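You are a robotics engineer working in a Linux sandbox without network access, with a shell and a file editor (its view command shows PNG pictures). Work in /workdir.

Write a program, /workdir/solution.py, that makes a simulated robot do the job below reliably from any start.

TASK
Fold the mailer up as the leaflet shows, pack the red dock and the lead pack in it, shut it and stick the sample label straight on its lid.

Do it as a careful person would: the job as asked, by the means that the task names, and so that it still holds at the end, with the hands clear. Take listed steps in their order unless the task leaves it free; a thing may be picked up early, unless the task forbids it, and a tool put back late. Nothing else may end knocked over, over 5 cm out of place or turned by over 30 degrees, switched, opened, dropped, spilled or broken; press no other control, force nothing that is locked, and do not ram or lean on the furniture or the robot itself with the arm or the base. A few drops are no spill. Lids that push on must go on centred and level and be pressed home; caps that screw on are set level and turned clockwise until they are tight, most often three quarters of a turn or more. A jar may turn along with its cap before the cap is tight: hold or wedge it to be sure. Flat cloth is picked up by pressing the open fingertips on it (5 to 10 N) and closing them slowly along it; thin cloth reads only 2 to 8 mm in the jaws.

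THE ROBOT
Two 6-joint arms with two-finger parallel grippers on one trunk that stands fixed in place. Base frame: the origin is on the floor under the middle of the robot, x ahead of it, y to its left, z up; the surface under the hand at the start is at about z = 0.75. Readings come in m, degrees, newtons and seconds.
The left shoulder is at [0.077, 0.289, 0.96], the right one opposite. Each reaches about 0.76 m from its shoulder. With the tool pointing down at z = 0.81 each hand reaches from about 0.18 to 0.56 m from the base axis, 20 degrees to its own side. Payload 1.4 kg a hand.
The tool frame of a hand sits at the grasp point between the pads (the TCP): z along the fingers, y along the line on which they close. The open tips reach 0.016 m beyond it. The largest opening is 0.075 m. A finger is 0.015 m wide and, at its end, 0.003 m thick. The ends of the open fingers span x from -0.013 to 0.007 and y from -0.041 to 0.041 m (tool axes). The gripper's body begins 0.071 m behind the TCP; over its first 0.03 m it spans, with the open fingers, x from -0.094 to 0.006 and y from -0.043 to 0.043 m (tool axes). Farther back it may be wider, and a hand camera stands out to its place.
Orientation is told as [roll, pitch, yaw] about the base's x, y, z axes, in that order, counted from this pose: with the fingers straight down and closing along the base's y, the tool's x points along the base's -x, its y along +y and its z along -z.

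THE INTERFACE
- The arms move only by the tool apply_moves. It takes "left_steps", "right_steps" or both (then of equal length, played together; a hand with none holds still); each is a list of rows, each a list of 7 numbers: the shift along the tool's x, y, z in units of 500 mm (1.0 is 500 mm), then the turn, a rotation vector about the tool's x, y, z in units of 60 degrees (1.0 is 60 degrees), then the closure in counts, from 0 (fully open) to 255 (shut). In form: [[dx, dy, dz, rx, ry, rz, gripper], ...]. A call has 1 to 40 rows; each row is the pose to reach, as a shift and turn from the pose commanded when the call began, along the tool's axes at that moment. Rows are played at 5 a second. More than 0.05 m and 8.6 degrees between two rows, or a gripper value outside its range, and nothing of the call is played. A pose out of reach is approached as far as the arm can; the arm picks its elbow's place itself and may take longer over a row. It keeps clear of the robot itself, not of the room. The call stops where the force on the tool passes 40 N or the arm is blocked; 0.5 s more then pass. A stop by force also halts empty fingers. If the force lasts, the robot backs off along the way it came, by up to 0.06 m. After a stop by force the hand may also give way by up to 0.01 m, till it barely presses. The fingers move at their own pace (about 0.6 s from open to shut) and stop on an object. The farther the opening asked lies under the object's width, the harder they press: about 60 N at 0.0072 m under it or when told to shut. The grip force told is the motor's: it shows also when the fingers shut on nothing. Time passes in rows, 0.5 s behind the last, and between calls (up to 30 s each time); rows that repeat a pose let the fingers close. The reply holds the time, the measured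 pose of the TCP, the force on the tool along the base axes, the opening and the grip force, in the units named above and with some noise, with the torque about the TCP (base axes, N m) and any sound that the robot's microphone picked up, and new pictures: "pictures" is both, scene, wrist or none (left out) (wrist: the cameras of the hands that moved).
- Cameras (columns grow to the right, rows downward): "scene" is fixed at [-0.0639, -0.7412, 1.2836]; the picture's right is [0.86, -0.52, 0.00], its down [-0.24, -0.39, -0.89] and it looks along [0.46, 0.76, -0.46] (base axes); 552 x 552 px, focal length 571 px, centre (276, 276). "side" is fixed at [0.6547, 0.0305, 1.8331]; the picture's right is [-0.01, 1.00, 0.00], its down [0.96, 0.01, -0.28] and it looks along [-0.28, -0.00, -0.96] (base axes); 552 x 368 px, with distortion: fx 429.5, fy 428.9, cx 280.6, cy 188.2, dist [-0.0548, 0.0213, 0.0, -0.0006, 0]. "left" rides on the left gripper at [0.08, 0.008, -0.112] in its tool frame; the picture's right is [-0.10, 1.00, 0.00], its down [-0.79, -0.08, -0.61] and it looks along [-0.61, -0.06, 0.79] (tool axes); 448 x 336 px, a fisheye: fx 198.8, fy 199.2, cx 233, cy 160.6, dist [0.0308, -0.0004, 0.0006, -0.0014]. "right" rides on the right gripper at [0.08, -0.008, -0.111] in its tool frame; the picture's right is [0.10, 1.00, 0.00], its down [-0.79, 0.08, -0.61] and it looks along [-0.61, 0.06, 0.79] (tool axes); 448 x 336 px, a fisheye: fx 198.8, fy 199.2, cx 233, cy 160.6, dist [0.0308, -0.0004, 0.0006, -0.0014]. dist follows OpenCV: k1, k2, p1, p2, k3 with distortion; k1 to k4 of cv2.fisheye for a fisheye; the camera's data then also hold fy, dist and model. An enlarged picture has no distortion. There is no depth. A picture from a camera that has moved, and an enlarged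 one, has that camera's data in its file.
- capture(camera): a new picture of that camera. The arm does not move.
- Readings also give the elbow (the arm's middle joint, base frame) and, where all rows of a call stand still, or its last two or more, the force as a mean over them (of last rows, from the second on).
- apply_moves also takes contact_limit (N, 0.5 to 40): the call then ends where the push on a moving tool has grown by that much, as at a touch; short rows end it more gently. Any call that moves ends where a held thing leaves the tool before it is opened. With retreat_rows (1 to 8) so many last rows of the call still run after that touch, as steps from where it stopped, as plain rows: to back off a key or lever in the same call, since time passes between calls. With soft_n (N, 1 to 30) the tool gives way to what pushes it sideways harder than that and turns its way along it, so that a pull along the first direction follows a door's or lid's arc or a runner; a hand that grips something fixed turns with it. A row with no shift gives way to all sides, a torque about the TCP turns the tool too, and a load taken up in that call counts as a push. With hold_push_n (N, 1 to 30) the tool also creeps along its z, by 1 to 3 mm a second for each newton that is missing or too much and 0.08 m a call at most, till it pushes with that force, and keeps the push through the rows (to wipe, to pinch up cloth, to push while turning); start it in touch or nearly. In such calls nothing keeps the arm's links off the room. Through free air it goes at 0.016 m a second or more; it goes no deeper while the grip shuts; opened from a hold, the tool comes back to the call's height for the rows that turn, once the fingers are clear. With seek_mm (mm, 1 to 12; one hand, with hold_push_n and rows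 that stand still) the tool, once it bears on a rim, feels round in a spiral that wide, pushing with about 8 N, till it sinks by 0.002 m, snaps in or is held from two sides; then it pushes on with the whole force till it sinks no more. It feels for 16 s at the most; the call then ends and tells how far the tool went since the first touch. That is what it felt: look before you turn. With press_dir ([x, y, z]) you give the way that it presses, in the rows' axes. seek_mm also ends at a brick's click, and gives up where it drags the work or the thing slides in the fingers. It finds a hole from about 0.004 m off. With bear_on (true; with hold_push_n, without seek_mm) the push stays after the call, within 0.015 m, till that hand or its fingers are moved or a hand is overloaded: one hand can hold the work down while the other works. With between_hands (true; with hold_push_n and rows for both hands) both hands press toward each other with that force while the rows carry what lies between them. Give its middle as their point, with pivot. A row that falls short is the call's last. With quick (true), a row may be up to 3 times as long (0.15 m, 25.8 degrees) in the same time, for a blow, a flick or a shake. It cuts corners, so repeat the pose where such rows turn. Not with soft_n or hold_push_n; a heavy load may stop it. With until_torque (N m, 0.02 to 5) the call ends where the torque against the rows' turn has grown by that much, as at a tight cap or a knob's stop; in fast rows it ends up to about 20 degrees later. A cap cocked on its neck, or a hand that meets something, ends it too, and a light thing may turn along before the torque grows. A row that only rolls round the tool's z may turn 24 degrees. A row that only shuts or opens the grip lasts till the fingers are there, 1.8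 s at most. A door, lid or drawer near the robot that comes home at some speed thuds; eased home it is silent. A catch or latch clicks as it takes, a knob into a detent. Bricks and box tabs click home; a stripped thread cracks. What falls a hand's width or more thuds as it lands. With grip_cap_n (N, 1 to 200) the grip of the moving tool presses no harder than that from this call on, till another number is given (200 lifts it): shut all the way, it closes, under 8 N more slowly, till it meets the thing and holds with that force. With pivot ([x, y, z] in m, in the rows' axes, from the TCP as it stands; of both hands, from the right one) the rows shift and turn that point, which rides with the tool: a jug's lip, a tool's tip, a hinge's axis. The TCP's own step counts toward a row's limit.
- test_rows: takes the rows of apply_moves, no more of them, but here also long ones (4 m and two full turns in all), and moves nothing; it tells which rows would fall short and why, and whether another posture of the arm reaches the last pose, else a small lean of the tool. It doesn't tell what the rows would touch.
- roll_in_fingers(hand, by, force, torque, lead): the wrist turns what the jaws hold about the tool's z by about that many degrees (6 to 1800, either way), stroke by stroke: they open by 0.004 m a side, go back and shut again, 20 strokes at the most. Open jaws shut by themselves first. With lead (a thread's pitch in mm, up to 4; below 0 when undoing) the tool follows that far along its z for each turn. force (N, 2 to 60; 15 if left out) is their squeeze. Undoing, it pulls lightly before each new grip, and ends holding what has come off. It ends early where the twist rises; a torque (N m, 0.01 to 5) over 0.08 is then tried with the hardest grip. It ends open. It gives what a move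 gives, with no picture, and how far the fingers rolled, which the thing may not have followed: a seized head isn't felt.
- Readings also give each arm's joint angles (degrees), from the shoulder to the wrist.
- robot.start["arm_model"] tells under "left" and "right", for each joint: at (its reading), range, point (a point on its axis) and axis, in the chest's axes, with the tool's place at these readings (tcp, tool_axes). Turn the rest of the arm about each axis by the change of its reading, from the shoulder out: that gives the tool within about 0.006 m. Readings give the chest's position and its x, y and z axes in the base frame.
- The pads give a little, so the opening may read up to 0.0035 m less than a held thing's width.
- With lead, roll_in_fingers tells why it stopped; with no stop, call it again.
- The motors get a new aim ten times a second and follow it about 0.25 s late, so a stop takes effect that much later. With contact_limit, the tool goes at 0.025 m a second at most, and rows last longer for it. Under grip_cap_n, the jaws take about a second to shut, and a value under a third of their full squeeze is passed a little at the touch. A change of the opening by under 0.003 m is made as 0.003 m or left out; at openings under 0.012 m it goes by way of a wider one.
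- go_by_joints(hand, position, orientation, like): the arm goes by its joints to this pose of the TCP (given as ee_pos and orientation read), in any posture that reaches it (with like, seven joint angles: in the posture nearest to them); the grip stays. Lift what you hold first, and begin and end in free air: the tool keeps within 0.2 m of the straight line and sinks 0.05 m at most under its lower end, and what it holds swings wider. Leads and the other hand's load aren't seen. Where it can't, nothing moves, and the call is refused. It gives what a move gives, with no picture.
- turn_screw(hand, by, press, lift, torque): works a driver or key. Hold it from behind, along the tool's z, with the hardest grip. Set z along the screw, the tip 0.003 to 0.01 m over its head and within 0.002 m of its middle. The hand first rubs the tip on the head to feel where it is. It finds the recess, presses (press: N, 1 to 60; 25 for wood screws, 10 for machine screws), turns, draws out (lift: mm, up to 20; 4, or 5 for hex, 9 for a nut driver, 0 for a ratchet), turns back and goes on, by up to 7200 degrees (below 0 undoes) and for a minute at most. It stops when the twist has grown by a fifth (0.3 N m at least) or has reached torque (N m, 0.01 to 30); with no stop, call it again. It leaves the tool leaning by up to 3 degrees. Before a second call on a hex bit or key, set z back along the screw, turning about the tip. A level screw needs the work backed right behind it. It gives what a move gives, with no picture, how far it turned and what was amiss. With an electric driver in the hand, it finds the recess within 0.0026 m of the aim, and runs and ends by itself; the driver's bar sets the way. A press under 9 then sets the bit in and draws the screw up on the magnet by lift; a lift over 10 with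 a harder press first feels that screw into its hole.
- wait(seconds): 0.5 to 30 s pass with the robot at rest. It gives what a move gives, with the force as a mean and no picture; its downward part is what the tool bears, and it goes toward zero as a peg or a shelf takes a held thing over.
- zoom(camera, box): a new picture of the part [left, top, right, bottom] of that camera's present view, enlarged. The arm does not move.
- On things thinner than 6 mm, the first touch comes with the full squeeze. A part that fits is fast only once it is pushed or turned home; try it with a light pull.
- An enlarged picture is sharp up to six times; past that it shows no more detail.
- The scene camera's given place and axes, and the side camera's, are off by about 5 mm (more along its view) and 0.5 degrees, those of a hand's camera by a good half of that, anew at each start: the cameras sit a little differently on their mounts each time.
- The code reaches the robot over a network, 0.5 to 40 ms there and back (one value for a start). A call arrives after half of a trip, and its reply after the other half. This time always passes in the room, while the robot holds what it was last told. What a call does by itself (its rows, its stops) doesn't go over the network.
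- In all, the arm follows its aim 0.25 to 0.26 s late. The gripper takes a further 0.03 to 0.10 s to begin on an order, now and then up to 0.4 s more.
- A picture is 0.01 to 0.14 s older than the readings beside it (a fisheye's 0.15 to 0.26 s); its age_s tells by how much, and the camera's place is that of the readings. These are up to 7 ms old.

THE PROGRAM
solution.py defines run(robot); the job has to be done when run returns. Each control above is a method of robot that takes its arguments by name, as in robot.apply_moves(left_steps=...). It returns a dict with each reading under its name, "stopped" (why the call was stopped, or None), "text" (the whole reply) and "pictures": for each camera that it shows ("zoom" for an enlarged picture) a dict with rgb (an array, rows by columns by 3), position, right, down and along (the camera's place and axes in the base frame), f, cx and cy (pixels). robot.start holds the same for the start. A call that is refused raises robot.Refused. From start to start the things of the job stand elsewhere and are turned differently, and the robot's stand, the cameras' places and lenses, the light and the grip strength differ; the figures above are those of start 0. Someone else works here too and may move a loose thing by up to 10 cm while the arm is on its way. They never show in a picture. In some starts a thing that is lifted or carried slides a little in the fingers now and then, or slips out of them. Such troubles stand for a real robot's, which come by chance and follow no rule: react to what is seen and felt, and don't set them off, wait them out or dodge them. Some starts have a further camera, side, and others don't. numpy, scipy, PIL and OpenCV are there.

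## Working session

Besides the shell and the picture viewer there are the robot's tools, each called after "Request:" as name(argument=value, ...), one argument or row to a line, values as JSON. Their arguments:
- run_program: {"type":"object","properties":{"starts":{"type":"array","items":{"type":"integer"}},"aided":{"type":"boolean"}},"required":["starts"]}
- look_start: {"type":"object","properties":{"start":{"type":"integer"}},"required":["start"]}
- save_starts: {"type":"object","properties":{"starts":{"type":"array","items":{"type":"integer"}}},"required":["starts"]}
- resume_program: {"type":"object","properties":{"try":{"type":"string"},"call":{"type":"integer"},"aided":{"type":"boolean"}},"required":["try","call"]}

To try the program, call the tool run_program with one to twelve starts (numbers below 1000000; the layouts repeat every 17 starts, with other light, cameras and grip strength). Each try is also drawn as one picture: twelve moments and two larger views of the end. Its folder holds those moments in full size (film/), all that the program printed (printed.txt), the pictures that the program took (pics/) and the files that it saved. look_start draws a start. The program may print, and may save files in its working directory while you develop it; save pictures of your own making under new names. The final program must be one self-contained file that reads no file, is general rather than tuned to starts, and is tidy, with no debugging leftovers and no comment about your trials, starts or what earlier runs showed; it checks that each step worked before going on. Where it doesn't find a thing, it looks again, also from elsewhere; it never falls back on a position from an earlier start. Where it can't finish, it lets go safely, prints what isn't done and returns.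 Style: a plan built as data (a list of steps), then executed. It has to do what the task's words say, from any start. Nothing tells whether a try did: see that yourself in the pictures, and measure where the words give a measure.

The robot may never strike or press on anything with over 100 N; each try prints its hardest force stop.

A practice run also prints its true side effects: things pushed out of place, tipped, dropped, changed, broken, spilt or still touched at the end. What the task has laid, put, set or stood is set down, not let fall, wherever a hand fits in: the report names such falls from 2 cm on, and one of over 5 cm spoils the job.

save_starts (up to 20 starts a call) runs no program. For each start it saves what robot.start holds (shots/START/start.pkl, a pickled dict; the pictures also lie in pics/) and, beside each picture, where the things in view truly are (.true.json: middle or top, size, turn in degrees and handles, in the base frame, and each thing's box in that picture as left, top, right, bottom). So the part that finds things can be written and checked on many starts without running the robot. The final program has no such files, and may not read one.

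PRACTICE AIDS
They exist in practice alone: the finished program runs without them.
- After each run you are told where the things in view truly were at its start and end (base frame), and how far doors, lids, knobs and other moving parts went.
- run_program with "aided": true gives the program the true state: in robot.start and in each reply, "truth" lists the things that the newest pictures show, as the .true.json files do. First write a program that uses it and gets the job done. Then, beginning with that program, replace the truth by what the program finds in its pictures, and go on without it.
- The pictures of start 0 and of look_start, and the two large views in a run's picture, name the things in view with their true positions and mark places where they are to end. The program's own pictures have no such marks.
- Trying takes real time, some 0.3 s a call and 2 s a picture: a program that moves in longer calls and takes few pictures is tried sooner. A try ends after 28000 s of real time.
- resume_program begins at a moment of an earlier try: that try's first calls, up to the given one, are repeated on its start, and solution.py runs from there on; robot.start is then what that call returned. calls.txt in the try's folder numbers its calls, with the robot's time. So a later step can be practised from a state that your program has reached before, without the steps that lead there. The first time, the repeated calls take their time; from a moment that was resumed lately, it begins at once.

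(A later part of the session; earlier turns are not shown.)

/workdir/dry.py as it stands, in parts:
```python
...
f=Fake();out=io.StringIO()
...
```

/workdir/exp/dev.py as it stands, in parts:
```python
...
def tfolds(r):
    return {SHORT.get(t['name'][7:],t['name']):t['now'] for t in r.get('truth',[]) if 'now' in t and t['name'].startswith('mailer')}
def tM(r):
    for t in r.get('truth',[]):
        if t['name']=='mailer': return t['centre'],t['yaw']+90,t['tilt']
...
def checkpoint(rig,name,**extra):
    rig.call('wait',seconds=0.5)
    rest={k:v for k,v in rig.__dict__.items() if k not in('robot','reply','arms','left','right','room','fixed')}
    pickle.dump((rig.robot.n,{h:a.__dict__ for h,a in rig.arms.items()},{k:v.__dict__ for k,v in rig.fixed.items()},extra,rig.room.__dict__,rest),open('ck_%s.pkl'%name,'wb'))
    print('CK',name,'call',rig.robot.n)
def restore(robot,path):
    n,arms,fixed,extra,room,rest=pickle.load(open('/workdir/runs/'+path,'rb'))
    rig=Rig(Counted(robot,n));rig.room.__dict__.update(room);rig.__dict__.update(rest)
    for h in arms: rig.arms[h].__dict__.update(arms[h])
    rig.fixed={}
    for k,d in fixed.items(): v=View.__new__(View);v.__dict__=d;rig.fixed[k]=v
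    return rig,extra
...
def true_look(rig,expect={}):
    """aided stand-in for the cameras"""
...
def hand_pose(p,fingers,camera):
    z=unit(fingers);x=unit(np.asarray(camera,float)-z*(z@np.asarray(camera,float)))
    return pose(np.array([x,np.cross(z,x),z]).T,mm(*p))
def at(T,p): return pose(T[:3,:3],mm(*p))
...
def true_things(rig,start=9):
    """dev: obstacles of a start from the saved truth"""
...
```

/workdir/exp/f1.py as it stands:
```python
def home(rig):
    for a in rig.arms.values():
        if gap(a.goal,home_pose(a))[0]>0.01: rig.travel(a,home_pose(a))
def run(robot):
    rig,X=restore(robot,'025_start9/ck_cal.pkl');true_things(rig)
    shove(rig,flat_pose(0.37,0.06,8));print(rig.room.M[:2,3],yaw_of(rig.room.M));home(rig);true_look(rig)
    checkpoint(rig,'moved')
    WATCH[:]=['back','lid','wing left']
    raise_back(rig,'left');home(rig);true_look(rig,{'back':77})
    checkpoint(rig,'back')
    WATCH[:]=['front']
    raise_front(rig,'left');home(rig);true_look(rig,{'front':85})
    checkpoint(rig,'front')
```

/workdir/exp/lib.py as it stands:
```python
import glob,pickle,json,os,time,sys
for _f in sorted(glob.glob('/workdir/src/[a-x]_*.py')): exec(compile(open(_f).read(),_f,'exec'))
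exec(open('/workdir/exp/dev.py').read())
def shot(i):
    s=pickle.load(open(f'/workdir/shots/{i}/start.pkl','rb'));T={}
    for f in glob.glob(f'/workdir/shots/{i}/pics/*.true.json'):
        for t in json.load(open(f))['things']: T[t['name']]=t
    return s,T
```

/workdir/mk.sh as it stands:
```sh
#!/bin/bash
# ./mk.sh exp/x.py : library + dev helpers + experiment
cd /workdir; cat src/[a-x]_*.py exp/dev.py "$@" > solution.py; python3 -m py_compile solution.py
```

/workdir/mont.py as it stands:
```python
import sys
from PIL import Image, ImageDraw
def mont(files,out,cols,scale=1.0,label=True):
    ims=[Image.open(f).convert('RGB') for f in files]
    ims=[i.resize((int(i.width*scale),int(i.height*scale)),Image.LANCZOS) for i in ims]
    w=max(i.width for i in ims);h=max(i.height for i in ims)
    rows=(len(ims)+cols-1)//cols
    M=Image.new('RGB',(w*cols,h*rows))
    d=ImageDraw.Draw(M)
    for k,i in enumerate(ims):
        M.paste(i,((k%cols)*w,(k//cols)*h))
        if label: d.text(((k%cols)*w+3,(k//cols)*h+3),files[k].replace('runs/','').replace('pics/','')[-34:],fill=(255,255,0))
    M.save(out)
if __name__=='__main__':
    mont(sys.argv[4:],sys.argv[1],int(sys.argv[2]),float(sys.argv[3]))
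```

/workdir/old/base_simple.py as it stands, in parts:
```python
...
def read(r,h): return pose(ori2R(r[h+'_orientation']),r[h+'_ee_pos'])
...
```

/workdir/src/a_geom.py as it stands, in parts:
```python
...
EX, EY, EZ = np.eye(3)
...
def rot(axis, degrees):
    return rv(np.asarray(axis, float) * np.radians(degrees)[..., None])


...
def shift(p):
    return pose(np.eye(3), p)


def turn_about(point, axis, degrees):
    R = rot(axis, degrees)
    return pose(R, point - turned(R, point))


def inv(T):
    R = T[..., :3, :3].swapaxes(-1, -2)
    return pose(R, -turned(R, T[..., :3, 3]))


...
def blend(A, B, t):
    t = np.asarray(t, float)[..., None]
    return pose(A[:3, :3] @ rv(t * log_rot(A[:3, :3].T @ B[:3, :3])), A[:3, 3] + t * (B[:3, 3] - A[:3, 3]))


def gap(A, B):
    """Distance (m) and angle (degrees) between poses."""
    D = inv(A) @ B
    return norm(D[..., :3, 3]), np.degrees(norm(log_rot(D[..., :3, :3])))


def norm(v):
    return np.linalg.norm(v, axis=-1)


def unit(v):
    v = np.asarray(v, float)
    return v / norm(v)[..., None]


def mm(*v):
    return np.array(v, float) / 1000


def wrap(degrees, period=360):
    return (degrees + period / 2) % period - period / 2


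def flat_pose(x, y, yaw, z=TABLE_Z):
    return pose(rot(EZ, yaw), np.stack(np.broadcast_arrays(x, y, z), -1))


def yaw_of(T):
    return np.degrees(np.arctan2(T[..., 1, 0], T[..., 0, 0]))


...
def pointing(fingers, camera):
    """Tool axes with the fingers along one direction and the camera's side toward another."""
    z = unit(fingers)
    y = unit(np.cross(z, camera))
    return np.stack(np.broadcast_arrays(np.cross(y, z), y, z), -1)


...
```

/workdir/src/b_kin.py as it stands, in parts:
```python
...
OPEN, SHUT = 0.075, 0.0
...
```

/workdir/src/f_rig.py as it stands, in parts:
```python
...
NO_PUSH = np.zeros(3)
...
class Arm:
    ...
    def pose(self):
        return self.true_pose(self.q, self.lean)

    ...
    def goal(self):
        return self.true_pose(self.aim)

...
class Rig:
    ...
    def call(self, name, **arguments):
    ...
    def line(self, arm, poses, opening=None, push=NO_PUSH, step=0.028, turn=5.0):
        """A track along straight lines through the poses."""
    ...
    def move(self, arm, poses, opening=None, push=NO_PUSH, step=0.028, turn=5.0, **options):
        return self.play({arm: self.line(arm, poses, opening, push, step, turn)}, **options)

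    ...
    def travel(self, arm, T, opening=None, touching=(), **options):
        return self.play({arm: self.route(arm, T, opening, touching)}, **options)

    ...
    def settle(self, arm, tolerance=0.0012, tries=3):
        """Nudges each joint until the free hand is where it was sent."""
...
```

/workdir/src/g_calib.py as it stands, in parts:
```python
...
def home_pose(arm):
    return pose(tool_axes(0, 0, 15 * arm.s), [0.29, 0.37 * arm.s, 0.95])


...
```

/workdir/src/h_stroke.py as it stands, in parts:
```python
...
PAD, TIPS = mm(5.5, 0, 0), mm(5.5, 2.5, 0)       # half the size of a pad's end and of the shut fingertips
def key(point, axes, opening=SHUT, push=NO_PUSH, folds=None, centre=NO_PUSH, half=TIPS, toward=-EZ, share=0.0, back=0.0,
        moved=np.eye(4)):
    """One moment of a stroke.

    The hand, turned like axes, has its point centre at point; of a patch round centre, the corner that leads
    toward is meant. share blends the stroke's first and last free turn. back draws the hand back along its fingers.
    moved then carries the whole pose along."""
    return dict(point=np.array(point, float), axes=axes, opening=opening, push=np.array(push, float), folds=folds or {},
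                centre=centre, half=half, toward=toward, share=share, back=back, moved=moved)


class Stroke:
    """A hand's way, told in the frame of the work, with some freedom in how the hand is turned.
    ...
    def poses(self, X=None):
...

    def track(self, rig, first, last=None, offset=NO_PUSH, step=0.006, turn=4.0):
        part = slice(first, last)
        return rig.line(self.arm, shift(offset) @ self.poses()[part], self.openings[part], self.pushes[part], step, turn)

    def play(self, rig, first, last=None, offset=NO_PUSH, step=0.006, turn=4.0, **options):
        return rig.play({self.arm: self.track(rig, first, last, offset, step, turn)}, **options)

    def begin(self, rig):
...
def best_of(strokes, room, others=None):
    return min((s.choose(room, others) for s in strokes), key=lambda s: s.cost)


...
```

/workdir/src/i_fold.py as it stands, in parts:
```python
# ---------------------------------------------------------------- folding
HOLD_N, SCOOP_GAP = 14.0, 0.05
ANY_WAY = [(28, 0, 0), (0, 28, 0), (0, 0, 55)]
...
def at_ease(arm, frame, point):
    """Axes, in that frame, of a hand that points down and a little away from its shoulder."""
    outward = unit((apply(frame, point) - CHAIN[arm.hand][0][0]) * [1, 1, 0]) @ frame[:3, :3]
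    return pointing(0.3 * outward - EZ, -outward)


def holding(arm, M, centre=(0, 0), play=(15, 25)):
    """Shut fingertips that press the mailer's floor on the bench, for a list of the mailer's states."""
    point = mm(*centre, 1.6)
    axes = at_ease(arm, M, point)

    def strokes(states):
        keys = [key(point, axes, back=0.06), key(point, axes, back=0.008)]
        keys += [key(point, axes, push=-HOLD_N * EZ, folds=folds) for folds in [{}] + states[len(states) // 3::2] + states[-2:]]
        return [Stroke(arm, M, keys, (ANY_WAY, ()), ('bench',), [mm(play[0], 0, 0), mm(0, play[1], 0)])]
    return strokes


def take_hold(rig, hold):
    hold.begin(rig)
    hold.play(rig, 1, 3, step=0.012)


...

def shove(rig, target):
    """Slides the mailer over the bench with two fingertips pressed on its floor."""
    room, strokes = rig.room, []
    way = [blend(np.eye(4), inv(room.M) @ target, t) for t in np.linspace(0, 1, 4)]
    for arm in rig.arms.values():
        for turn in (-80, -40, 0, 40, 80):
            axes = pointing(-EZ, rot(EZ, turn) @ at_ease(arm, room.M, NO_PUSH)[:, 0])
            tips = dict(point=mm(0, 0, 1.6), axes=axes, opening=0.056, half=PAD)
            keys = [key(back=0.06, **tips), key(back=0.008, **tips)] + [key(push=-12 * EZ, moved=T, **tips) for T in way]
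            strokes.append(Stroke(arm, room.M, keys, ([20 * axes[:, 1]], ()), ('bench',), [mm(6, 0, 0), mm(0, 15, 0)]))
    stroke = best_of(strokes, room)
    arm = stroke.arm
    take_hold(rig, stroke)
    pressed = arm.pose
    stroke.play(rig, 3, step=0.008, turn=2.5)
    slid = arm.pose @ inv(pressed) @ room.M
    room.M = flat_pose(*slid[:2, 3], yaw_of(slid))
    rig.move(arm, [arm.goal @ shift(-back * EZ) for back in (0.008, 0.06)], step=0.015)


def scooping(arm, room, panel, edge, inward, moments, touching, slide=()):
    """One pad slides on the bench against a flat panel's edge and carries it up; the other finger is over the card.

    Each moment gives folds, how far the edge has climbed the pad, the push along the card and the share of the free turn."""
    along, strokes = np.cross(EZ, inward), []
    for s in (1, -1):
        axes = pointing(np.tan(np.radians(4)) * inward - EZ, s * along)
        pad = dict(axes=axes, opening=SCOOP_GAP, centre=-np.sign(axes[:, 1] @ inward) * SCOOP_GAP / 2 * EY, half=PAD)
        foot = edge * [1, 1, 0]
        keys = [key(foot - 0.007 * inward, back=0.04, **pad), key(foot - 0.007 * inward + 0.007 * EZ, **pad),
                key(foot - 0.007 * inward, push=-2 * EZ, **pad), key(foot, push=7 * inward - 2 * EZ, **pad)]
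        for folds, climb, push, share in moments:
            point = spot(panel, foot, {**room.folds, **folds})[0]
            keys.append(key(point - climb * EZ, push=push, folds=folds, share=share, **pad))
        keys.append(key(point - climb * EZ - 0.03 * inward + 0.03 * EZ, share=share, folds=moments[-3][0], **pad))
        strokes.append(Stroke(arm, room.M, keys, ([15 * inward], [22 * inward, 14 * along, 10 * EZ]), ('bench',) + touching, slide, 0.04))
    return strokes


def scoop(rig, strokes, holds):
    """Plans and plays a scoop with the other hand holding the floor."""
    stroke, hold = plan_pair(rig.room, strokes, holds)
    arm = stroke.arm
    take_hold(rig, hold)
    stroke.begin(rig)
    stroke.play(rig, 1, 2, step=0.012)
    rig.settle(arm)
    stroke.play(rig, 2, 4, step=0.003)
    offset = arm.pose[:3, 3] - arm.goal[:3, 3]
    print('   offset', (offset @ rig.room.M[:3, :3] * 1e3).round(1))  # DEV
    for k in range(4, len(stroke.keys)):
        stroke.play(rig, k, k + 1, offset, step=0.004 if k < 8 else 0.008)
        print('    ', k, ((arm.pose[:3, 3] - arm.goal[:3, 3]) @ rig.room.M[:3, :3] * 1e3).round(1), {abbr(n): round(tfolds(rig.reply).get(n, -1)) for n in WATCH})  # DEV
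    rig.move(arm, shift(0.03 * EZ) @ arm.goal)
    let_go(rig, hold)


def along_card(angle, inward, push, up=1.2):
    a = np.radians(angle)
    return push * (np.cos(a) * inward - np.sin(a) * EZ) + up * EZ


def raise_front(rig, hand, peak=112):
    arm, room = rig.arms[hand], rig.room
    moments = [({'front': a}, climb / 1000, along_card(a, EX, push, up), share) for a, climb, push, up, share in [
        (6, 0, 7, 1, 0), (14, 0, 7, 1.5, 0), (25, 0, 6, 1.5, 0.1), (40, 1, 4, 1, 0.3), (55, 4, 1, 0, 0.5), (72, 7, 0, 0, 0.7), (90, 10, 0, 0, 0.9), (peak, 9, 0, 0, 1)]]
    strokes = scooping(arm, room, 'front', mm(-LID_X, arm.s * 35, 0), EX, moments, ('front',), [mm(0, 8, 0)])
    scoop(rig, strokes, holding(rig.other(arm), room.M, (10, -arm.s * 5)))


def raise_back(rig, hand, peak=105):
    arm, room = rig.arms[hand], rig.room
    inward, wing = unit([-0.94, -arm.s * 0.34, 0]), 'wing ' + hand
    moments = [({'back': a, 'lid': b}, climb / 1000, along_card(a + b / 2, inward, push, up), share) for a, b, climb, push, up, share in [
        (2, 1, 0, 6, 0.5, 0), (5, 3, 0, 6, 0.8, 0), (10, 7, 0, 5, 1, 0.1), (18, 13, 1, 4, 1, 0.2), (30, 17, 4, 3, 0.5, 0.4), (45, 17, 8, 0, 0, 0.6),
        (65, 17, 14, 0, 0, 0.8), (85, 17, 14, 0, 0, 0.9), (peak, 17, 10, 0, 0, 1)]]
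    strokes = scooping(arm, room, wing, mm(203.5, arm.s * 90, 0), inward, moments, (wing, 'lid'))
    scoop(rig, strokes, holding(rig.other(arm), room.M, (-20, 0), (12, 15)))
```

Request:
resume_program(
  try="025_start9",
  call=38,
  aided=true,
)

```text
start 9: the program ran to its end; ended at 155 s after 57 calls; force stops 0; side effects: none; picture: runs/026_start9/film.png
truly, at the start (base frame, m): mailer middle [0.413, 0.03, 0.751], turned -87.0 degrees; red dock middle [0.404, -0.253, 0.779], turned 143.0 degrees; mailer inside top [0.417, 0.03, 0.752], turned -87.0 degrees; lead pack middle [0.344, -0.325, 0.765], turned 137.0 degrees; sample label middle [0.396, 0.39, 0.825], turned -60.0 degrees; mailer right inner wall middle [0.423, -0.15, 0.751], turned to -0.1 degrees (shut 90.0, open 0.0); sample tray middle [0.375, -0.288, 0.757], turned 140.0 degrees; mailer right wall top middle [0.421, -0.117, 0.751], turned to -0.1 degrees (shut 90.0, open 0.0); mailer right front ear middle [0.337, -0.075, 0.751], turned to 0.0 degrees (shut 90.0, open 0.0); mailer right outer wall middle [0.419, -0.083, 0.751], turned to 0.1 degrees (shut 90.0, open 0.0); mailer left front ear middle [0.327, 0.127, 0.751], turned to 0.0 degrees (shut 90.0, open 0.0); mailer front wall middle [0.331, 0.026, 0.751], turned to 0.0 degrees (shut 90.0, open 0.0); mailer right back ear middle [0.5, -0.066, 0.751], turned to -0.0 degrees (shut 90.0, open 0.0); mailer left outer wall middle [0.407, 0.143, 0.751], turned to 0.0 degrees (shut 90.0, open 0.0); mailer left wall top middle [0.406, 0.177, 0.751], turned to -0.0 degrees (shut 90.0, open 0.0); mailer left inner wall middle [0.404, 0.211, 0.751], turned to -0.0 degrees (shut 90.0, open 0.0)
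truly, at the end (base frame, m): mailer middle [0.413, 0.031, 0.751], turned -87.0 degrees; red dock middle [0.403, -0.253, 0.779], turned 143.0 degrees; mailer inside top [0.417, 0.031, 0.752], turned -87.0 degrees; lead pack middle [0.344, -0.324, 0.765], turned 137.0 degrees; sample label middle [0.396, 0.39, 0.825], turned -60.0 degrees; label feeder middle [0.434, 0.411, 0.787], turned -60.0 degrees; sample tray middle [0.375, -0.288, 0.757], turned 140.0 degrees; mailer left inner wall middle [0.403, 0.212, 0.751], turned to -0.0 degrees (shut 90.0, open 0.0); mailer left wall top middle [0.405, 0.178, 0.751], turned to -0.0 degrees (shut 90.0, open 0.0); mailer left front ear middle [0.326, 0.127, 0.753], turned to 0.0 degrees (shut 90.0, open 0.0); mailer left outer wall middle [0.406, 0.144, 0.751], turned to 0.0 degrees (shut 90.0, open 0.0); mailer right inner wall middle [0.423, -0.149, 0.751], turned to -0.1 degrees (shut 90.0, open 0.0); mailer right wall top middle [0.421, -0.116, 0.751], turned to -0.1 degrees (shut 90.0, open 0.0); mailer right front ear middle [0.337, -0.074, 0.753], turned to 0.0 degrees (shut 90.0, open 0.0); mailer left back ear middle [0.488, 0.136, 0.751], turned to 0.0 degrees (shut 90.0, open 0.0); mailer right outer wall middle [0.419, -0.082, 0.751], turned to 0.1 degrees (shut 90.0, open 0.0)
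truly, parts that move: mailer right inner wall turns from 90 (shut) to 0 (open) degrees: -0.1 at the start, -0.1 to -0.1 on the way, -0.1 at the end; mailer right wall top turns from 90 (shut) to 0 (open) degrees: -0.1 at the start, -0.1 to -0.1 on the way, -0.1 at the end; mailer right front ear turns from 90 (shut) to 0 (open) degrees: 0 at the start, 0 to 0 on the way, 0 at the end; mailer right outer wall turns from 90 (shut) to 0 (open) degrees: 0.1 at the start, 0.1 to 0.1 on the way, 0.1 at the end; mailer left front ear turns from 90 (shut) to 0 (open) degrees: 0 at the start, 0 to 0 on the way, 0 at the end; mailer front wall turns from 90 (shut) to 0 (open) degrees: 0 at the start, 0 to 19.9 on the way, 4.2 at the end; mailer right back ear turns from 90 (shut) to 0 (open) degrees: -0 at the start, -0 to -0 on the way, 0 at the end; mailer left outer wall turns from 90 (shut) to 0 (open) degrees: 0 at the start, 0 to 0 on the way, 0 at the end
[0.416 0.034] 7.057903079816874
    M [417.  30.] 3.1
CK moved call 46
   plan left 0.53 [4.3 0.7 3.  0.5] 0.02 [-0.1 -2.2  0.6  0.  -1.4]
   offset [-6.8  3.1 -2.7]
     4 [ 0.7 -0.4 -4.5] {'back': 1, 'lid': 1, 'WL': 0}
     5 [ 0.8 -0.1 -1.7] {'back': 4, 'lid': 4, 'WL': 3}
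     6 [ 0.5  0.7 -2.8] {'back': 8, 'lid': 9, 'WL': 5}
     7 [-26.6  -5.8 -19. ] {'back': 0, 'lid': 0, 'WL': 0}
     8 [-25.2  -1.2 -17.1] {'back': 0, 'lid': 0, 'WL': 0}
     9 [-1.4  1.4 -2.7] {'back': 0, 'lid': 0, 'WL': 0}
     10 [-0.5  1.  -1.3] {'back': 0, 'lid': -1, 'WL': -1}
     11 [-0.4  1.4 -0.4] {'back': 0, 'lid': -1, 'WL': -1}
     12 [-0.6  0.9  0.2] {'back': 0, 'lid': -1, 'WL': -1}
     13 [-1.   0.1  0. ] {'back': 0, 'lid': -1, 'WL': -1}
    M [418.  30.] 3.1
CK back call 71
   plan left 0.0 [0. 0. 0. 0. 0.] 0.0 [ 1.6  1.3 -0.2 -0.2 -0.7]
   offset [0.5 0.2 0.6]
     4 [ 0.2  0.1 -3.5] {'front': 3}
     5 [-0.3  0.4 -4.1] {'front': 11}
     6 [-2.   0.6 -5.8] {'front': 20}
     7 [15.7 -6.3 -0.5] {'front': 4}
     8 [ 3.1 -2.2 -1.2] {'front': 4}
     9 [-1.8  0.2 -0.1] {'front': 4}
     10 [-2.   0.6  0.7] {'front': 4}
     11 [-1.9  0.9  0.5] {'front': 4}
     12 [-1.5  1.6 -2. ] {'front': 4}
    M [418.  30.] 2.7
CK front call 95
```

```bash
cd /workdir
python3 - <<'E'
p='src/i_fold.py';s=open(p).read()
i=s.index('def shove');j=s.index('def scooping')
s=s[:i]+'''def shove(rig, target):
    """Slides the mailer over the bench with two fingertips pressed on its floor."""
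    room, strokes, press = rig.room, [], -7 * EZ
    way = [blend(np.eye(4), inv(room.M) @ target, t) for t in np.linspace(0, 1, 4)]
    for arm in rig.arms.values():
        for turn in (-80, -40, 0, 40, 80):
            axes = pointing(-EZ, rot(EZ, turn) @ at_ease(arm, room.M, NO_PUSH)[:, 0])
            tips = dict(point=mm(0, 0, 1.6), axes=axes, opening=0.056, half=PAD)
            keys = [key(back=0.06, **tips), key(back=0.008, **tips)] + [key(push=press, moved=T, **tips) for T in way]
            strokes.append(Stroke(arm, room.M, keys, ([20 * axes[:, 1]], ()), ('bench',), [mm(6, 0, 0), mm(0, 15, 0)]))
    stroke = best_of(strokes, room)
    arm = stroke.arm
    take_hold(rig, stroke)
    grasp, drag, extra = inv(arm.pose) @ room.M, 3.5, 0.0
    for attempt in range(5):
        miss, twist = (target - room.M)[:3, 3], wrap(yaw_of(target) - yaw_of(room.M))
        if norm(miss) < 0.006 and abs(twist) < 3:
            break
        end = turn_about(target[:3, 3], EZ, extra) @ target @ inv(stroke.frame) @ stroke.poses()[2]
        rig.move(arm, end, push=press + drag * miss / max(norm(miss), 0.008), step=0.008, turn=2.5)
        slid = arm.pose @ grasp
        room.M = flat_pose(*slid[:2, 3], yaw_of(slid))
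        print('   shove', room.M[:2, 3], yaw_of(room.M), tM(rig.reply))  # DEV
        drag = np.clip(drag + 100 * (target - room.M)[:3, 3] @ unit(miss), 2, 8)
        extra += wrap(yaw_of(target) - yaw_of(room.M))
    here = pose(arm.pose[:3, :3], [*arm.pose[:2, 3], arm.goal[2, 3]])
    rig.move(arm, here, push=press)
    rig.move(arm, [shift(up * EZ) @ here for up in (0.008, 0.06)], step=0.015)


'''+s[j:]
s=s.replace('''    for k in range(4, len(stroke.keys)):
        stroke.play(rig, k, k + 1, offset, step=0.004 if k < 8 else 0.008)
''','''    for k, end in zip(CUTS, CUTS[1:] + [None]):
        stroke.play(rig, k, end, offset, step=0.006)
''')
s=s.replace("HOLD_N, SCOOP_GAP = 14.0, 0.05","HOLD_N, SCOOP_GAP = 16.0, 0.05\nCUTS = [4, 8, 9, 10, 11, 12]")
s=s.replace("(6, 0, 7, 1, 0), (14, 0, 7, 1.5, 0), (25, 0, 6, 1.5, 0.1), (40, 1, 4, 1, 0.3), (55, 4, 1, 0, 0.5), (72, 7, 0, 0, 0.7), (90, 10, 0, 0, 0.9), (peak, 9, 0, 0, 1)]]",
"(6, 0, 8, 1, 0), (14, 0, 8, 1.5, 0), (25, 0, 8, 2.4, 0.1), (42, 0, 8, 2.5, 0.3), (58, 1, 5, 2.5, 0.5), (72, 6, 1.5, 2.6, 0.7), (90, 10, 0, 2.7, 0.9), (peak, 9, 0, 3, 1)]]")
s=s.replace("return push * (np.cos(a) * inward - np.sin(a) * EZ) + up * EZ","return push * (np.cos(a) * inward - np.sin(a) * EZ) + up * (np.sin(a) * inward + np.cos(a) * EZ)")
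s=s.replace("""(2, 1, 0, 6, 0.5, 0), (5, 3, 0, 6, 0.8, 0), (10, 7, 0, 5, 1, 0.1), (18, 13, 1, 4, 1, 0.2), (30, 17, 4, 3, 0.5, 0.4), (45, 17, 8, 0, 0, 0.6),
        (65, 17, 14, 0, 0, 0.8), (85, 17, 14, 0, 0, 0.9), (peak, 17, 10, 0, 0, 1)]]""","""(2, 1, 0, 7, 0.3, 0), (5, 5, 0, 7, 0.5, 0), (10, 11, 0, 6.5, 0.7, 0.1), (18, 20, 0, 6, 1, 0.2), (30, 24, 1, 5, 1.1, 0.4), (45, 22, 6, 2, 1.1, 0.6),
        (65, 18, 14, 0, 1.1, 0.8), (85, 18, 14, 0, 1.2, 0.9), (peak, 18, 10, 0, 1.2, 1)]]""")
open(p,'w').write(s)
E
./mk.sh exp/f1.py; time python3 dry.py 025_start9/ck_cal.pkl
```

```text
dry ok, t=96 
real	0m3.873s
user	0m6.957s
sys	0m0.137s
```

Request:
resume_program(
  try="025_start9",
  call=38,
  aided=true,
)

```text
start 9: the program ran to its end; ended at 154 s after 51 calls; force stops 0; side effects: none; picture: runs/027_start9/film.png
truly, at the start (base frame, m): mailer middle [0.413, 0.03, 0.751], turned -87.0 degrees; red dock middle [0.404, -0.253, 0.779], turned 143.0 degrees; mailer inside top [0.417, 0.03, 0.752], turned -87.0 degrees; lead pack middle [0.344, -0.325, 0.765], turned 137.0 degrees; sample label middle [0.396, 0.39, 0.825], turned -60.0 degrees; mailer right inner wall middle [0.423, -0.15, 0.751], turned to -0.1 degrees (shut 90.0, open 0.0); sample tray middle [0.375, -0.288, 0.757], turned 140.0 degrees; mailer right wall top middle [0.421, -0.117, 0.751], turned to -0.1 degrees (shut 90.0, open 0.0); mailer right front ear middle [0.337, -0.075, 0.751], turned to 0.0 degrees (shut 90.0, open 0.0); mailer right outer wall middle [0.419, -0.083, 0.751], turned to 0.1 degrees (shut 90.0, open 0.0); mailer left front ear middle [0.327, 0.127, 0.751], turned to 0.0 degrees (shut 90.0, open 0.0); mailer front wall middle [0.331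, 0.026, 0.751], turned to 0.0 degrees (shut 90.0, open 0.0); mailer right back ear middle [0.5, -0.066, 0.751], turned to -0.0 degrees (shut 90.0, open 0.0); mailer left outer wall middle [0.407, 0.143, 0.751], turned to 0.0 degrees (shut 90.0, open 0.0); mailer left wall top middle [0.406, 0.177, 0.751], turned to -0.0 degrees (shut 90.0, open 0.0); mailer left inner wall middle [0.404, 0.211, 0.751], turned to -0.0 degrees (shut 90.0, open 0.0)
truly, at the end (base frame, m): mailer middle [0.403, 0.029, 0.751], turned -86.0 degrees; red dock middle [0.402, -0.262, 0.778], turned 143.0 degrees; mailer inside top [0.407, 0.029, 0.752], turned -86.0 degrees; lead pack middle [0.342, -0.333, 0.764], turned 137.0 degrees; sample label middle [0.396, 0.39, 0.825], turned -60.0 degrees; label feeder middle [0.434, 0.411, 0.787], turned -60.0 degrees; sample tray middle [0.373, -0.297, 0.756], turned 140.0 degrees; mailer left inner wall middle [0.389, 0.209, 0.751], turned to 0.1 degrees (shut 90.0, open 0.0); mailer left wall top middle [0.392, 0.176, 0.751], turned to 0.0 degrees (shut 90.0, open 0.0); mailer left front ear middle [0.315, 0.123, 0.757], turned to -0.0 degrees (shut 90.0, open 0.0); mailer right inner wall middle [0.417, -0.152, 0.751], turned to -0.0 degrees (shut 90.0, open 0.0); mailer left outer wall middle [0.394, 0.141, 0.751], turned to -0.0 degrees (shut 90.0, open 0.0); mailer right wall top middle [0.414, -0.118, 0.751], turned to 0.0 degrees (shut 90.0, open 0.0); mailer right front ear middle [0.33, -0.078, 0.757], turned to 0.0 degrees (shut 90.0, open 0.0); mailer left back ear middle [0.476, 0.136, 0.751], turned to 0.1 degrees (shut 90.0, open 0.0); mailer right outer wall middle [0.412, -0.084, 0.751], turned to 0.0 degrees (shut 90.0,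 open 0.0)
truly, parts that move: mailer right inner wall turns from 90 (shut) to 0 (open) degrees: -0.1 at the start, -0.1 to -0 on the way, -0 at the end; mailer right wall top turns from 90 (shut) to 0 (open) degrees: -0.1 at the start, -0.1 to -0 on the way, 0 at the end; mailer right front ear turns from 90 (shut) to 0 (open) degrees: 0 at the start, 0 to 0.1 on the way, 0 at the end; mailer right outer wall turns from 90 (shut) to 0 (open) degrees: 0.1 at the start, 0 to 0.1 on the way, 0 at the end; mailer left front ear turns from 90 (shut) to 0 (open) degrees: 0 at the start, 0 to 0.1 on the way, -0 at the end; mailer front wall turns from 90 (shut) to 0 (open) degrees: 0 at the start, 0 to 11.2 on the way, 11 at the end; mailer right back ear turns from 90 (shut) to 0 (open) degrees: -0 at the start, -0 to 1.3 on the way, 1.3 at the end; mailer left outer wall turns from 90 (shut) to 0 (open) degrees: 0 at the start, 0 to 0 on the way, -0 at the end
   shove [0.372 0.061] 8.12165947911795 ([0.397, 0.044, 0.751], 4.0, 0)
[0.372 0.061] 8.12165947911795
    M [402.  43.] 3.8
CK moved call 47
   plan left 0.08 [ 2.1  0.8  0.2 -0.2] 0.0 [-0.6 -1.9  1.1  0.1  0.2]
   offset [-5.9  2.  -3.6]
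     4 [-41.9  -8.2 -17. ] {'back': 0, 'lid': 9, 'WL': 0}
     8 [-40.4  -4.2 -18.9] {'back': 0, 'lid': 9, 'WL': 0}
     9 [-19.7  -3.9  -9.5] {'back': 0, 'lid': -1, 'WL': 0}
     10 [-7.7 -0.5 -2.8] {'back': 0, 'lid': -1, 'WL': 0}
     11 [-9.8 -0.1 -3.1] {'back': 0, 'lid': -1, 'WL': -1}
     12 [-0.5  0.9 -3.5] {'back': 0, 'lid': -1, 'WL': -1}
    M [403.  43.] 3.8
CK back call 68
   plan left 0.0 [0. 0. 0. 0. 0.] 0.0 [ 2.   1.2  0.   0.2 -0.8]
   offset [ 0.8 -0.5  0.7]
     4 [ 37.7 -10.    2.8] {'front': 11}
     8 [27.7 -7.8 -0.1] {'front': 11}
     9 [16.9 -4.2  2.3] {'front': 11}
     10 [16.1 -3.5  3.3] {'front': 11}
     11 [15.  -2.1  1. ] {'front': 11}
     12 [ 0.1  2.6 -1.2] {'front': 11}
    M [408.  28.] 4.2
CK front call 89
```

View /workdir/runs/027_start9/film.png

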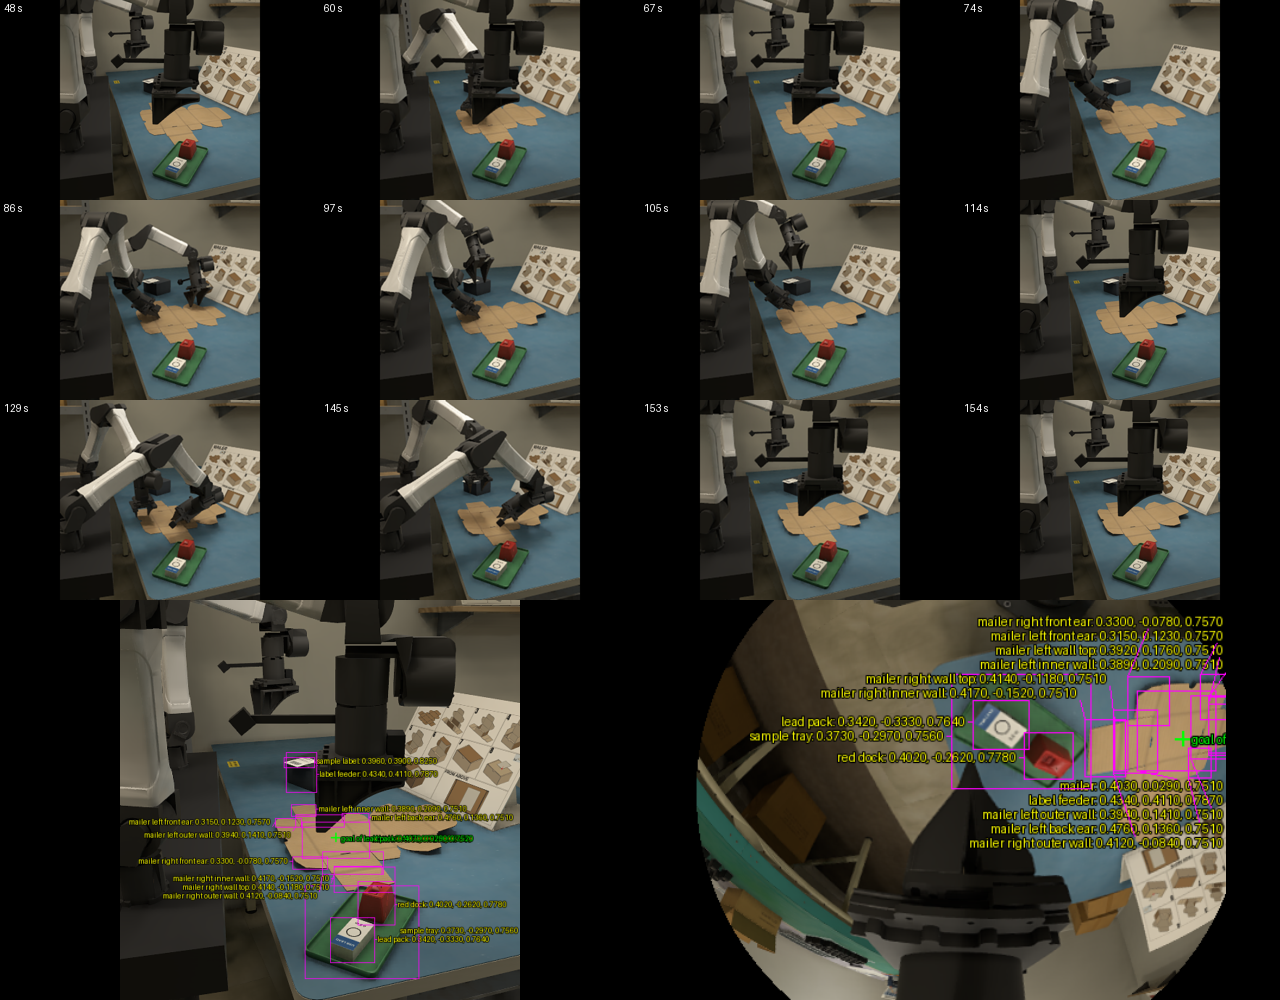

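```bash
cd /workdir && cat >> exp/dev.py <<'E'
def home(rig):
    for a in rig.arms.values():
        if gap(a.goal,home_pose(a))[0]>0.01: rig.travel(a,home_pose(a))
def ang(rig,*names): f=tfolds(rig.reply);return '/'.join('%.0f'%f.get(n,-99) for n in names)
E
cat > exp/f2.py <<'E'
def run(robot):
    rig,X=restore(robot,'027_start9/ck_moved.pkl');true_things(rig);L,R=rig.left,rig.right
    shove(rig,flat_pose(0.385,0.07,0));home(rig);true_look(rig);M=rig.room.M
    checkpoint(rig,'moved')
    H=hand_pose((15,10,1.6),(0.0,-0.8,-1),(-1,0.8,0));rig.travel(L,M@shift(mm(0,0,30))@H,SHUT);rig.move(L,M@shift(mm(0,0,8))@H);rig.move(L,M@H,push=-16*EZ,step=0.005)
    rig.call('capture',camera='side')
    Y=-30;op=0.05
    def P(p,lean): return M@at(pose(rot(EY,-lean),0*EX)@hand_pose((0,0,0),(0,0,-1),(0,-1,0)),p)@shift(mm(0,-25*sg,0))
    sg=np.sign(hand_pose((0,0,0),(0,0,-1),(0,-1,0))[0,1])*-1
    now=lambda:((inv(M)@R.pose@shift(mm(0,25*sg,0)))[:3,3]*1e3)
    def go(p,lean,f=(0,0,0),step=0.003,turn=4):
        rig.move(R,P(p,lean),step=step,turn=turn,push=M[:3,:3]@f);return '%.1f,%.1f,%.1f:%s'%(*now(),ang(rig,'front'))
    rig.travel(R,P((-123,Y,25),4),op)
    for push,h,lean in((7,5,45),(7,9,30),(5,5,45),(7,3,45),(7,9,45)):
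        go((-121,Y,8),4,step=0.01,turn=6);rig.settle(R)
        go((-121,Y,1),4,(0,0,-2));out=[go((-115,Y,1),4,(push,0,-2))];p0=now()
        out.append(go(p0+(0.3,0,h+2),4,(push,0,0.5)))
        out.append(go(p0+(0.3,0,h+2),lean,(push,0,0.5)))
        out.append(go(p0+(0.3,0,h+2),lean,(2,0,0.5)))
        out.append(go(p0+(8,0,h-2),lean,(1,0,0.5)))
        print(push,h,lean,*out)
        go((-130,Y,20),lean-10,step=0.01)
    print(ang(rig,'front'),tM(rig.reply))
E
./mk.sh exp/f2.py; time python3 dry.py 027_start9/ck_moved.pkl
```

```text
dry ok, t=79 
real	0m1.325s
user	0m1.898s
sys	0m0.092s
```

Request:
resume_program(
  try="027_start9",
  call=47,
  aided=true,
)

```text
start 9: the program crashed; ended at 77 s after 3 calls; force stops 1, the hardest at 40 N; side effects: sample box is still touched; picture: runs/028_start9/film.png
truly, at the start (base frame, m): mailer middle [0.413, 0.03, 0.751], turned -87.0 degrees; red dock middle [0.404, -0.253, 0.779], turned 143.0 degrees; mailer inside top [0.417, 0.03, 0.752], turned -87.0 degrees; lead pack middle [0.344, -0.325, 0.765], turned 137.0 degrees; sample label middle [0.396, 0.39, 0.825], turned -60.0 degrees; mailer right inner wall middle [0.423, -0.15, 0.751], turned to -0.1 degrees (shut 90.0, open 0.0); sample tray middle [0.375, -0.288, 0.757], turned 140.0 degrees; mailer right wall top middle [0.421, -0.117, 0.751], turned to -0.1 degrees (shut 90.0, open 0.0); mailer right front ear middle [0.337, -0.075, 0.751], turned to 0.0 degrees (shut 90.0, open 0.0); mailer right outer wall middle [0.419, -0.083, 0.751], turned to 0.1 degrees (shut 90.0, open 0.0); mailer left front ear middle [0.327, 0.127, 0.751], turned to 0.0 degrees (shut 90.0, open 0.0); mailer front wall middle [0.331, 0.026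, 0.751], turned to 0.0 degrees (shut 90.0, open 0.0); mailer right back ear middle [0.5, -0.066, 0.751], turned to -0.0 degrees (shut 90.0, open 0.0); mailer left outer wall middle [0.407, 0.143, 0.751], turned to 0.0 degrees (shut 90.0, open 0.0); mailer left wall top middle [0.406, 0.177, 0.751], turned to -0.0 degrees (shut 90.0, open 0.0); mailer left inner wall middle [0.404, 0.211, 0.751], turned to -0.0 degrees (shut 90.0, open 0.0)
truly, at the end (base frame, m): mailer middle [0.397, 0.044, 0.751], turned -86.0 degrees; red dock middle [0.4, -0.252, 0.778], turned 145.0 degrees; mailer inside top [0.401, 0.044, 0.752], turned -86.0 degrees; lead pack middle [0.342, -0.325, 0.764], turned 139.0 degrees; sample label middle [0.396, 0.39, 0.825], turned -60.0 degrees; mailer front wall middle [0.315, 0.038, 0.751], turned to 0.0 degrees (shut 90.0, open 0.0); mailer back wall middle [0.48, 0.05, 0.751], turned to 0.0 degrees (shut 90.0, open 0.0); mailer right outer wall middle [0.405, -0.069, 0.751], turned to 0.0 degrees (shut 90.0, open 0.0); mailer left outer wall middle [0.389, 0.157, 0.751], turned to 0.0 degrees (shut 90.0, open 0.0); mailer right front ear middle [0.323, -0.062, 0.751], turned to 0.1 degrees (shut 90.0, open 0.0); mailer left front ear middle [0.309, 0.139, 0.751], turned to 0.1 degrees (shut 90.0, open 0.0); mailer right back ear middle [0.485, -0.051, 0.751], turned to 0.0 degrees (shut 90.0, open 0.0); mailer left back ear middle [0.471, 0.15, 0.751], turned to 0.0 degrees (shut 90.0, open 0.0); mailer right wall top middle [0.407, -0.103, 0.751], turned to -0.0 degrees (shut 90.0, open 0.0); mailer left wall top middle [0.386, 0.191, 0.751], turned to -0.0 degrees (shut 90.0, open 0.0); mailer lid middle [0.561, 0.056, 0.751], turned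 to -0.0 degrees (shut 90.0, open 0.0)
truly, parts that move: mailer right inner wall turns from 90 (shut) to 0 (open) degrees: -0.1 at the start, -0.1 to -0 on the way, -0 at the end; mailer right wall top turns from 90 (shut) to 0 (open) degrees: -0.1 at the start, -0.1 to -0 on the way, -0 at the end; mailer right front ear turns from 90 (shut) to 0 (open) degrees: 0 at the start, 0 to 0.1 on the way, 0.1 at the end; mailer right outer wall turns from 90 (shut) to 0 (open) degrees: 0.1 at the start, 0 to 0.1 on the way, 0 at the end; mailer left front ear turns from 90 (shut) to 0 (open) degrees: 0 at the start, 0 to 0.1 on the way, 0.1 at the end; mailer front wall turns from 90 (shut) to 0 (open) degrees: 0 at the start, 0 to 0 on the way, 0 at the end; mailer right back ear turns from 90 (shut) to 0 (open) degrees: -0 at the start, -0 to -0 on the way, 0 at the end; mailer left outer wall turns from 90 (shut) to 0 (open) degrees: 0 at the start, 0 to 0 on the way, 0 at the end
   ! 49 stops so far: 1, the hardest at 40 N
   ! 49 stopped in row 8 (left hand): the force on the tool passed its limit at 40 N (the readings are from after the stop); the commanded pose is now the measured one
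   ! 50 stops so far: 1, the hardest at 40 N
Traceback (most recent call last):
  File "solution.py", line 1129, in run
    shove(rig,flat_pose(0.385,0.07,0));home(rig);true_look(rig);M=rig.room.M
    ~~~~~^^^^^^^^^^^^^^^^^^^^^^^^^^^^^
  File "solution.py", line 974, in shove
    take_hold(rig, stroke)
    ~~~~~~~~~^^^^^^^^^^^^^
  File "solution.py", line 955, in take_hold
    hold.play(rig, 1, 3, step=0.012)
    ~~~~~~~~~^^^^^^^^^^^^^^^^^^^^^^^
  File "solution.py", line 865, in play
    return rig.play({self.arm: self.track(rig, first, last, offset, step, turn)}, **options)
           ~~~~~~~~^^^^^^^^^^^^^^^^^^^^^^^^^^^^^^^^^^^^^^^^^^^^^^^^^^^^^^^^^^^^^^^^^^^^^^^^^
  File "solution.py", line 640, in play
    return self.send({arm: arm.commands([part[np.ceil(stretch * len(part) - 1e-9).astype(int) - 1] for part in track])
           ~~~~~~~~~^^^^^^^^^^^^^^^^^^^^^^^^^^^^^^^^^^^^^^^^^^^^^^^^^^^^^^^^^^^^^^^^^^^^^^^^^^^^^^^^^^^^^^^^^^^^^^^^^^
  File "solution.py", line 633, in send
    raise Trouble('a move fell short: %s' % (reply['stopped'] or 'out of reach'))
<run_path>.Trouble: a move fell short: stopped in row 8 (left hand): the force on the tool passed its limit at 40 N (the readings are from after the stop); the commanded pose is now the measured one
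```

```bash
cd /workdir && cat runs/028_start9/calls.txt | tail -6; ls runs/028_start9/film; cat > /tmp/t.py <<'E'
exec(open('exp/lib.py').read())
s,T=shot(9)
class R: start=s
for p in('025_start9/ck_cal.pkl','027_start9/ck_moved.pkl','027_start9/ck_back.pkl','027_start9/ck_front.pkl'):
  rig,X=restore(R,p)
  for a in rig.arms.values(): print(a.hand,np.degrees(a.command-a.q),a.lean,np.degrees(a.aim-a.q))
E
python3 /tmp/t.py; python3 mont.py v/a.png 3 0.8 $(ls runs/028_start9/film/*.png | tail -3)
```

```text
45 67.2 s capture
46 67.2 s capture
47 68.3 s wait
48 73.9 s apply_moves
49 75.9 s apply_moves
50 76.6 s go_by_joints
00_48s.png
01_48s.png
02_55s.png
03_55s.png
04_60s.png
05_60s.png
06_67s.png
07_67s.png
08_74s.png
09_74s.png
10_77s.png
11_77s.pngTraceback (most recent call last):
  File "/tmp/t.py", line 5, in <module>
    rig,X=restore(R,p)
          ~~~~~~~^^^^^
  File "<string>", line 35, in restore
  File "<string>", line 21, in __init__
AttributeError: type object 'R' has no attribute 'Refused'
```

View /workdir/v/a.png

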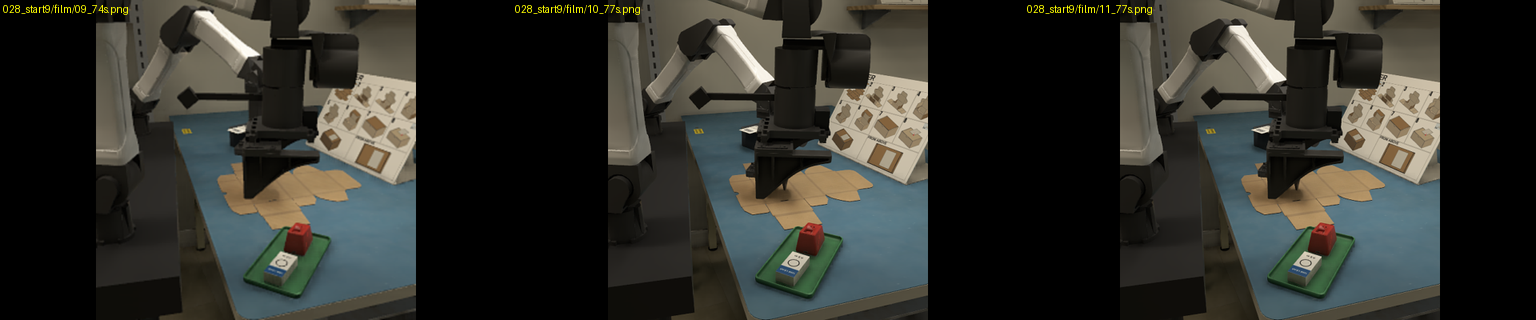

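```bash
cd /workdir && python3 - <<'E'
p='src/h_stroke.py';s=open(p).read()
s=s.replace("        moved=np.eye(4)):","        moved=np.eye(4), step=0.006):").replace("moved=moved)","moved=moved, step=step)")
s=s.replace("moved then carries the whole pose along.","moved then carries the whole pose along. step is how far a row goes on the way there.")
s=s.replace('''    def track(self, rig, first, last=None, offset=NO_PUSH, step=0.006, turn=4.0):
        part = slice(first, last)
        return rig.line(self.arm, shift(offset) @ self.poses()[part], self.openings[part], self.pushes[part], step, turn)

    def play(self, rig, first, last=None, offset=NO_PUSH, step=0.006, turn=4.0, **options):
        return rig.play({self.arm: self.track(rig, first, last, offset, step, turn)}, **options)
''','''    def play(self, rig, first, last=None, offset=NO_PUSH, **options):
        part = slice(first, last)
        steps = np.array([k['step'] for k in self.keys[part]])
        return rig.move(self.arm, shift(offset) @ self.poses()[part], self.openings[part], self.pushes[part], steps, 4.0, **options)
''')
open(p,'w').write(s)
p='src/i_fold.py';s=open(p).read()
s=s.replace("keys = [key(point, axes, back=0.06), key(point, axes, back=0.008)]","keys = landing(point=point, axes=axes)")
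s=s.replace("keys = [key(back=0.06, **tips), key(back=0.008, **tips)] + [key(push=press","keys = landing(**tips) + [key(push=press")
s=s.replace("hold.play(rig, 1, 3, step=0.012)","hold.play(rig, 1, 4)").replace("stroke.poses()[2]","stroke.poses()[3]")
s=s.replace("def holding(",'''def landing(**tips):
    return [key(back=0.06, **tips), key(back=0.008, step=0.014, **tips), key(push=-1.5 * EZ, step=0.002, **tips)]


def holding(''')
s=s.replace("stroke.play(rig, 1, 2, step=0.012)","stroke.play(rig, 1, 2)").replace("stroke.play(rig, 2, 4, step=0.003)","stroke.play(rig, 2, 4)").replace("offset, step=0.006)","offset)")
open(p,'w').write(s)
E
sed -i 's/rig.move(L,M@H,push=-16\*EZ,step=0.005)/rig.move(L,[M@H,M@H],push=[-1.5*EZ,-16*EZ],step=0.002)/' exp/f2.py
sed -i 's/class R: start=s/class R: start=s;Refused=0/' /tmp/t.py; python3 /tmp/t.py
./mk.sh exp/f2.py; time python3 dry.py 027_start9/ck_moved.pkl
```

```text
left [-0.133 -0.789 -0.906  0.429 -0.373 -0.35 ] [-1. -1. -1.  1. -1. -1.] [ 0.407  0.361 -0.196 -0.351  0.547  0.44 ]
right [-0.363 -0.739 -0.99   0.312 -0.539 -0.555] [-1. -1. -1.  1. -1. -1.] [ 0.177  0.411 -0.28  -0.468  0.381  0.235]
left [-0.201 -0.531  0.342  0.535 -0.665  0.584] [-1. -1.  1.  1. -1.  1.] [ 0.339  0.619 -0.368 -0.245  0.255 -0.206]
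right [-0.388 -0.752 -0.954  0.288 -0.537 -0.58 ] [-1. -1. -1.  1. -1. -1.] [ 0.152  0.398 -0.244 -0.492  0.383  0.21 ]
left [-0.314  0.646 -1.003  0.494  0.565  0.37 ] [-1.  1. -1.  1.  1.  1.] [ 0.226 -0.504 -0.293 -0.286 -0.355 -0.42 ]
right [-0.369 -0.789 -1.102  0.533 -0.639  0.508] [-1. -1. -1.  1. -1.  1.] [ 0.171  0.361 -0.392 -0.247  0.281 -0.282]
left [-0.215 -0.661  0.412  0.591 -0.573  0.77 ] [-1. -1.  1.  1. -1.  1.] [ 0.325  0.489 -0.298 -0.189  0.347 -0.02 ]
right [-0.241 -0.573  0.561  0.271  0.603  0.436] [-1. -1.  1.  1.  1.  1.] [ 0.299  0.577 -0.149 -0.509 -0.317 -0.354]
dry ok, t=81 
real	0m1.197s
user	0m1.948s
sys	0m0.080s
```

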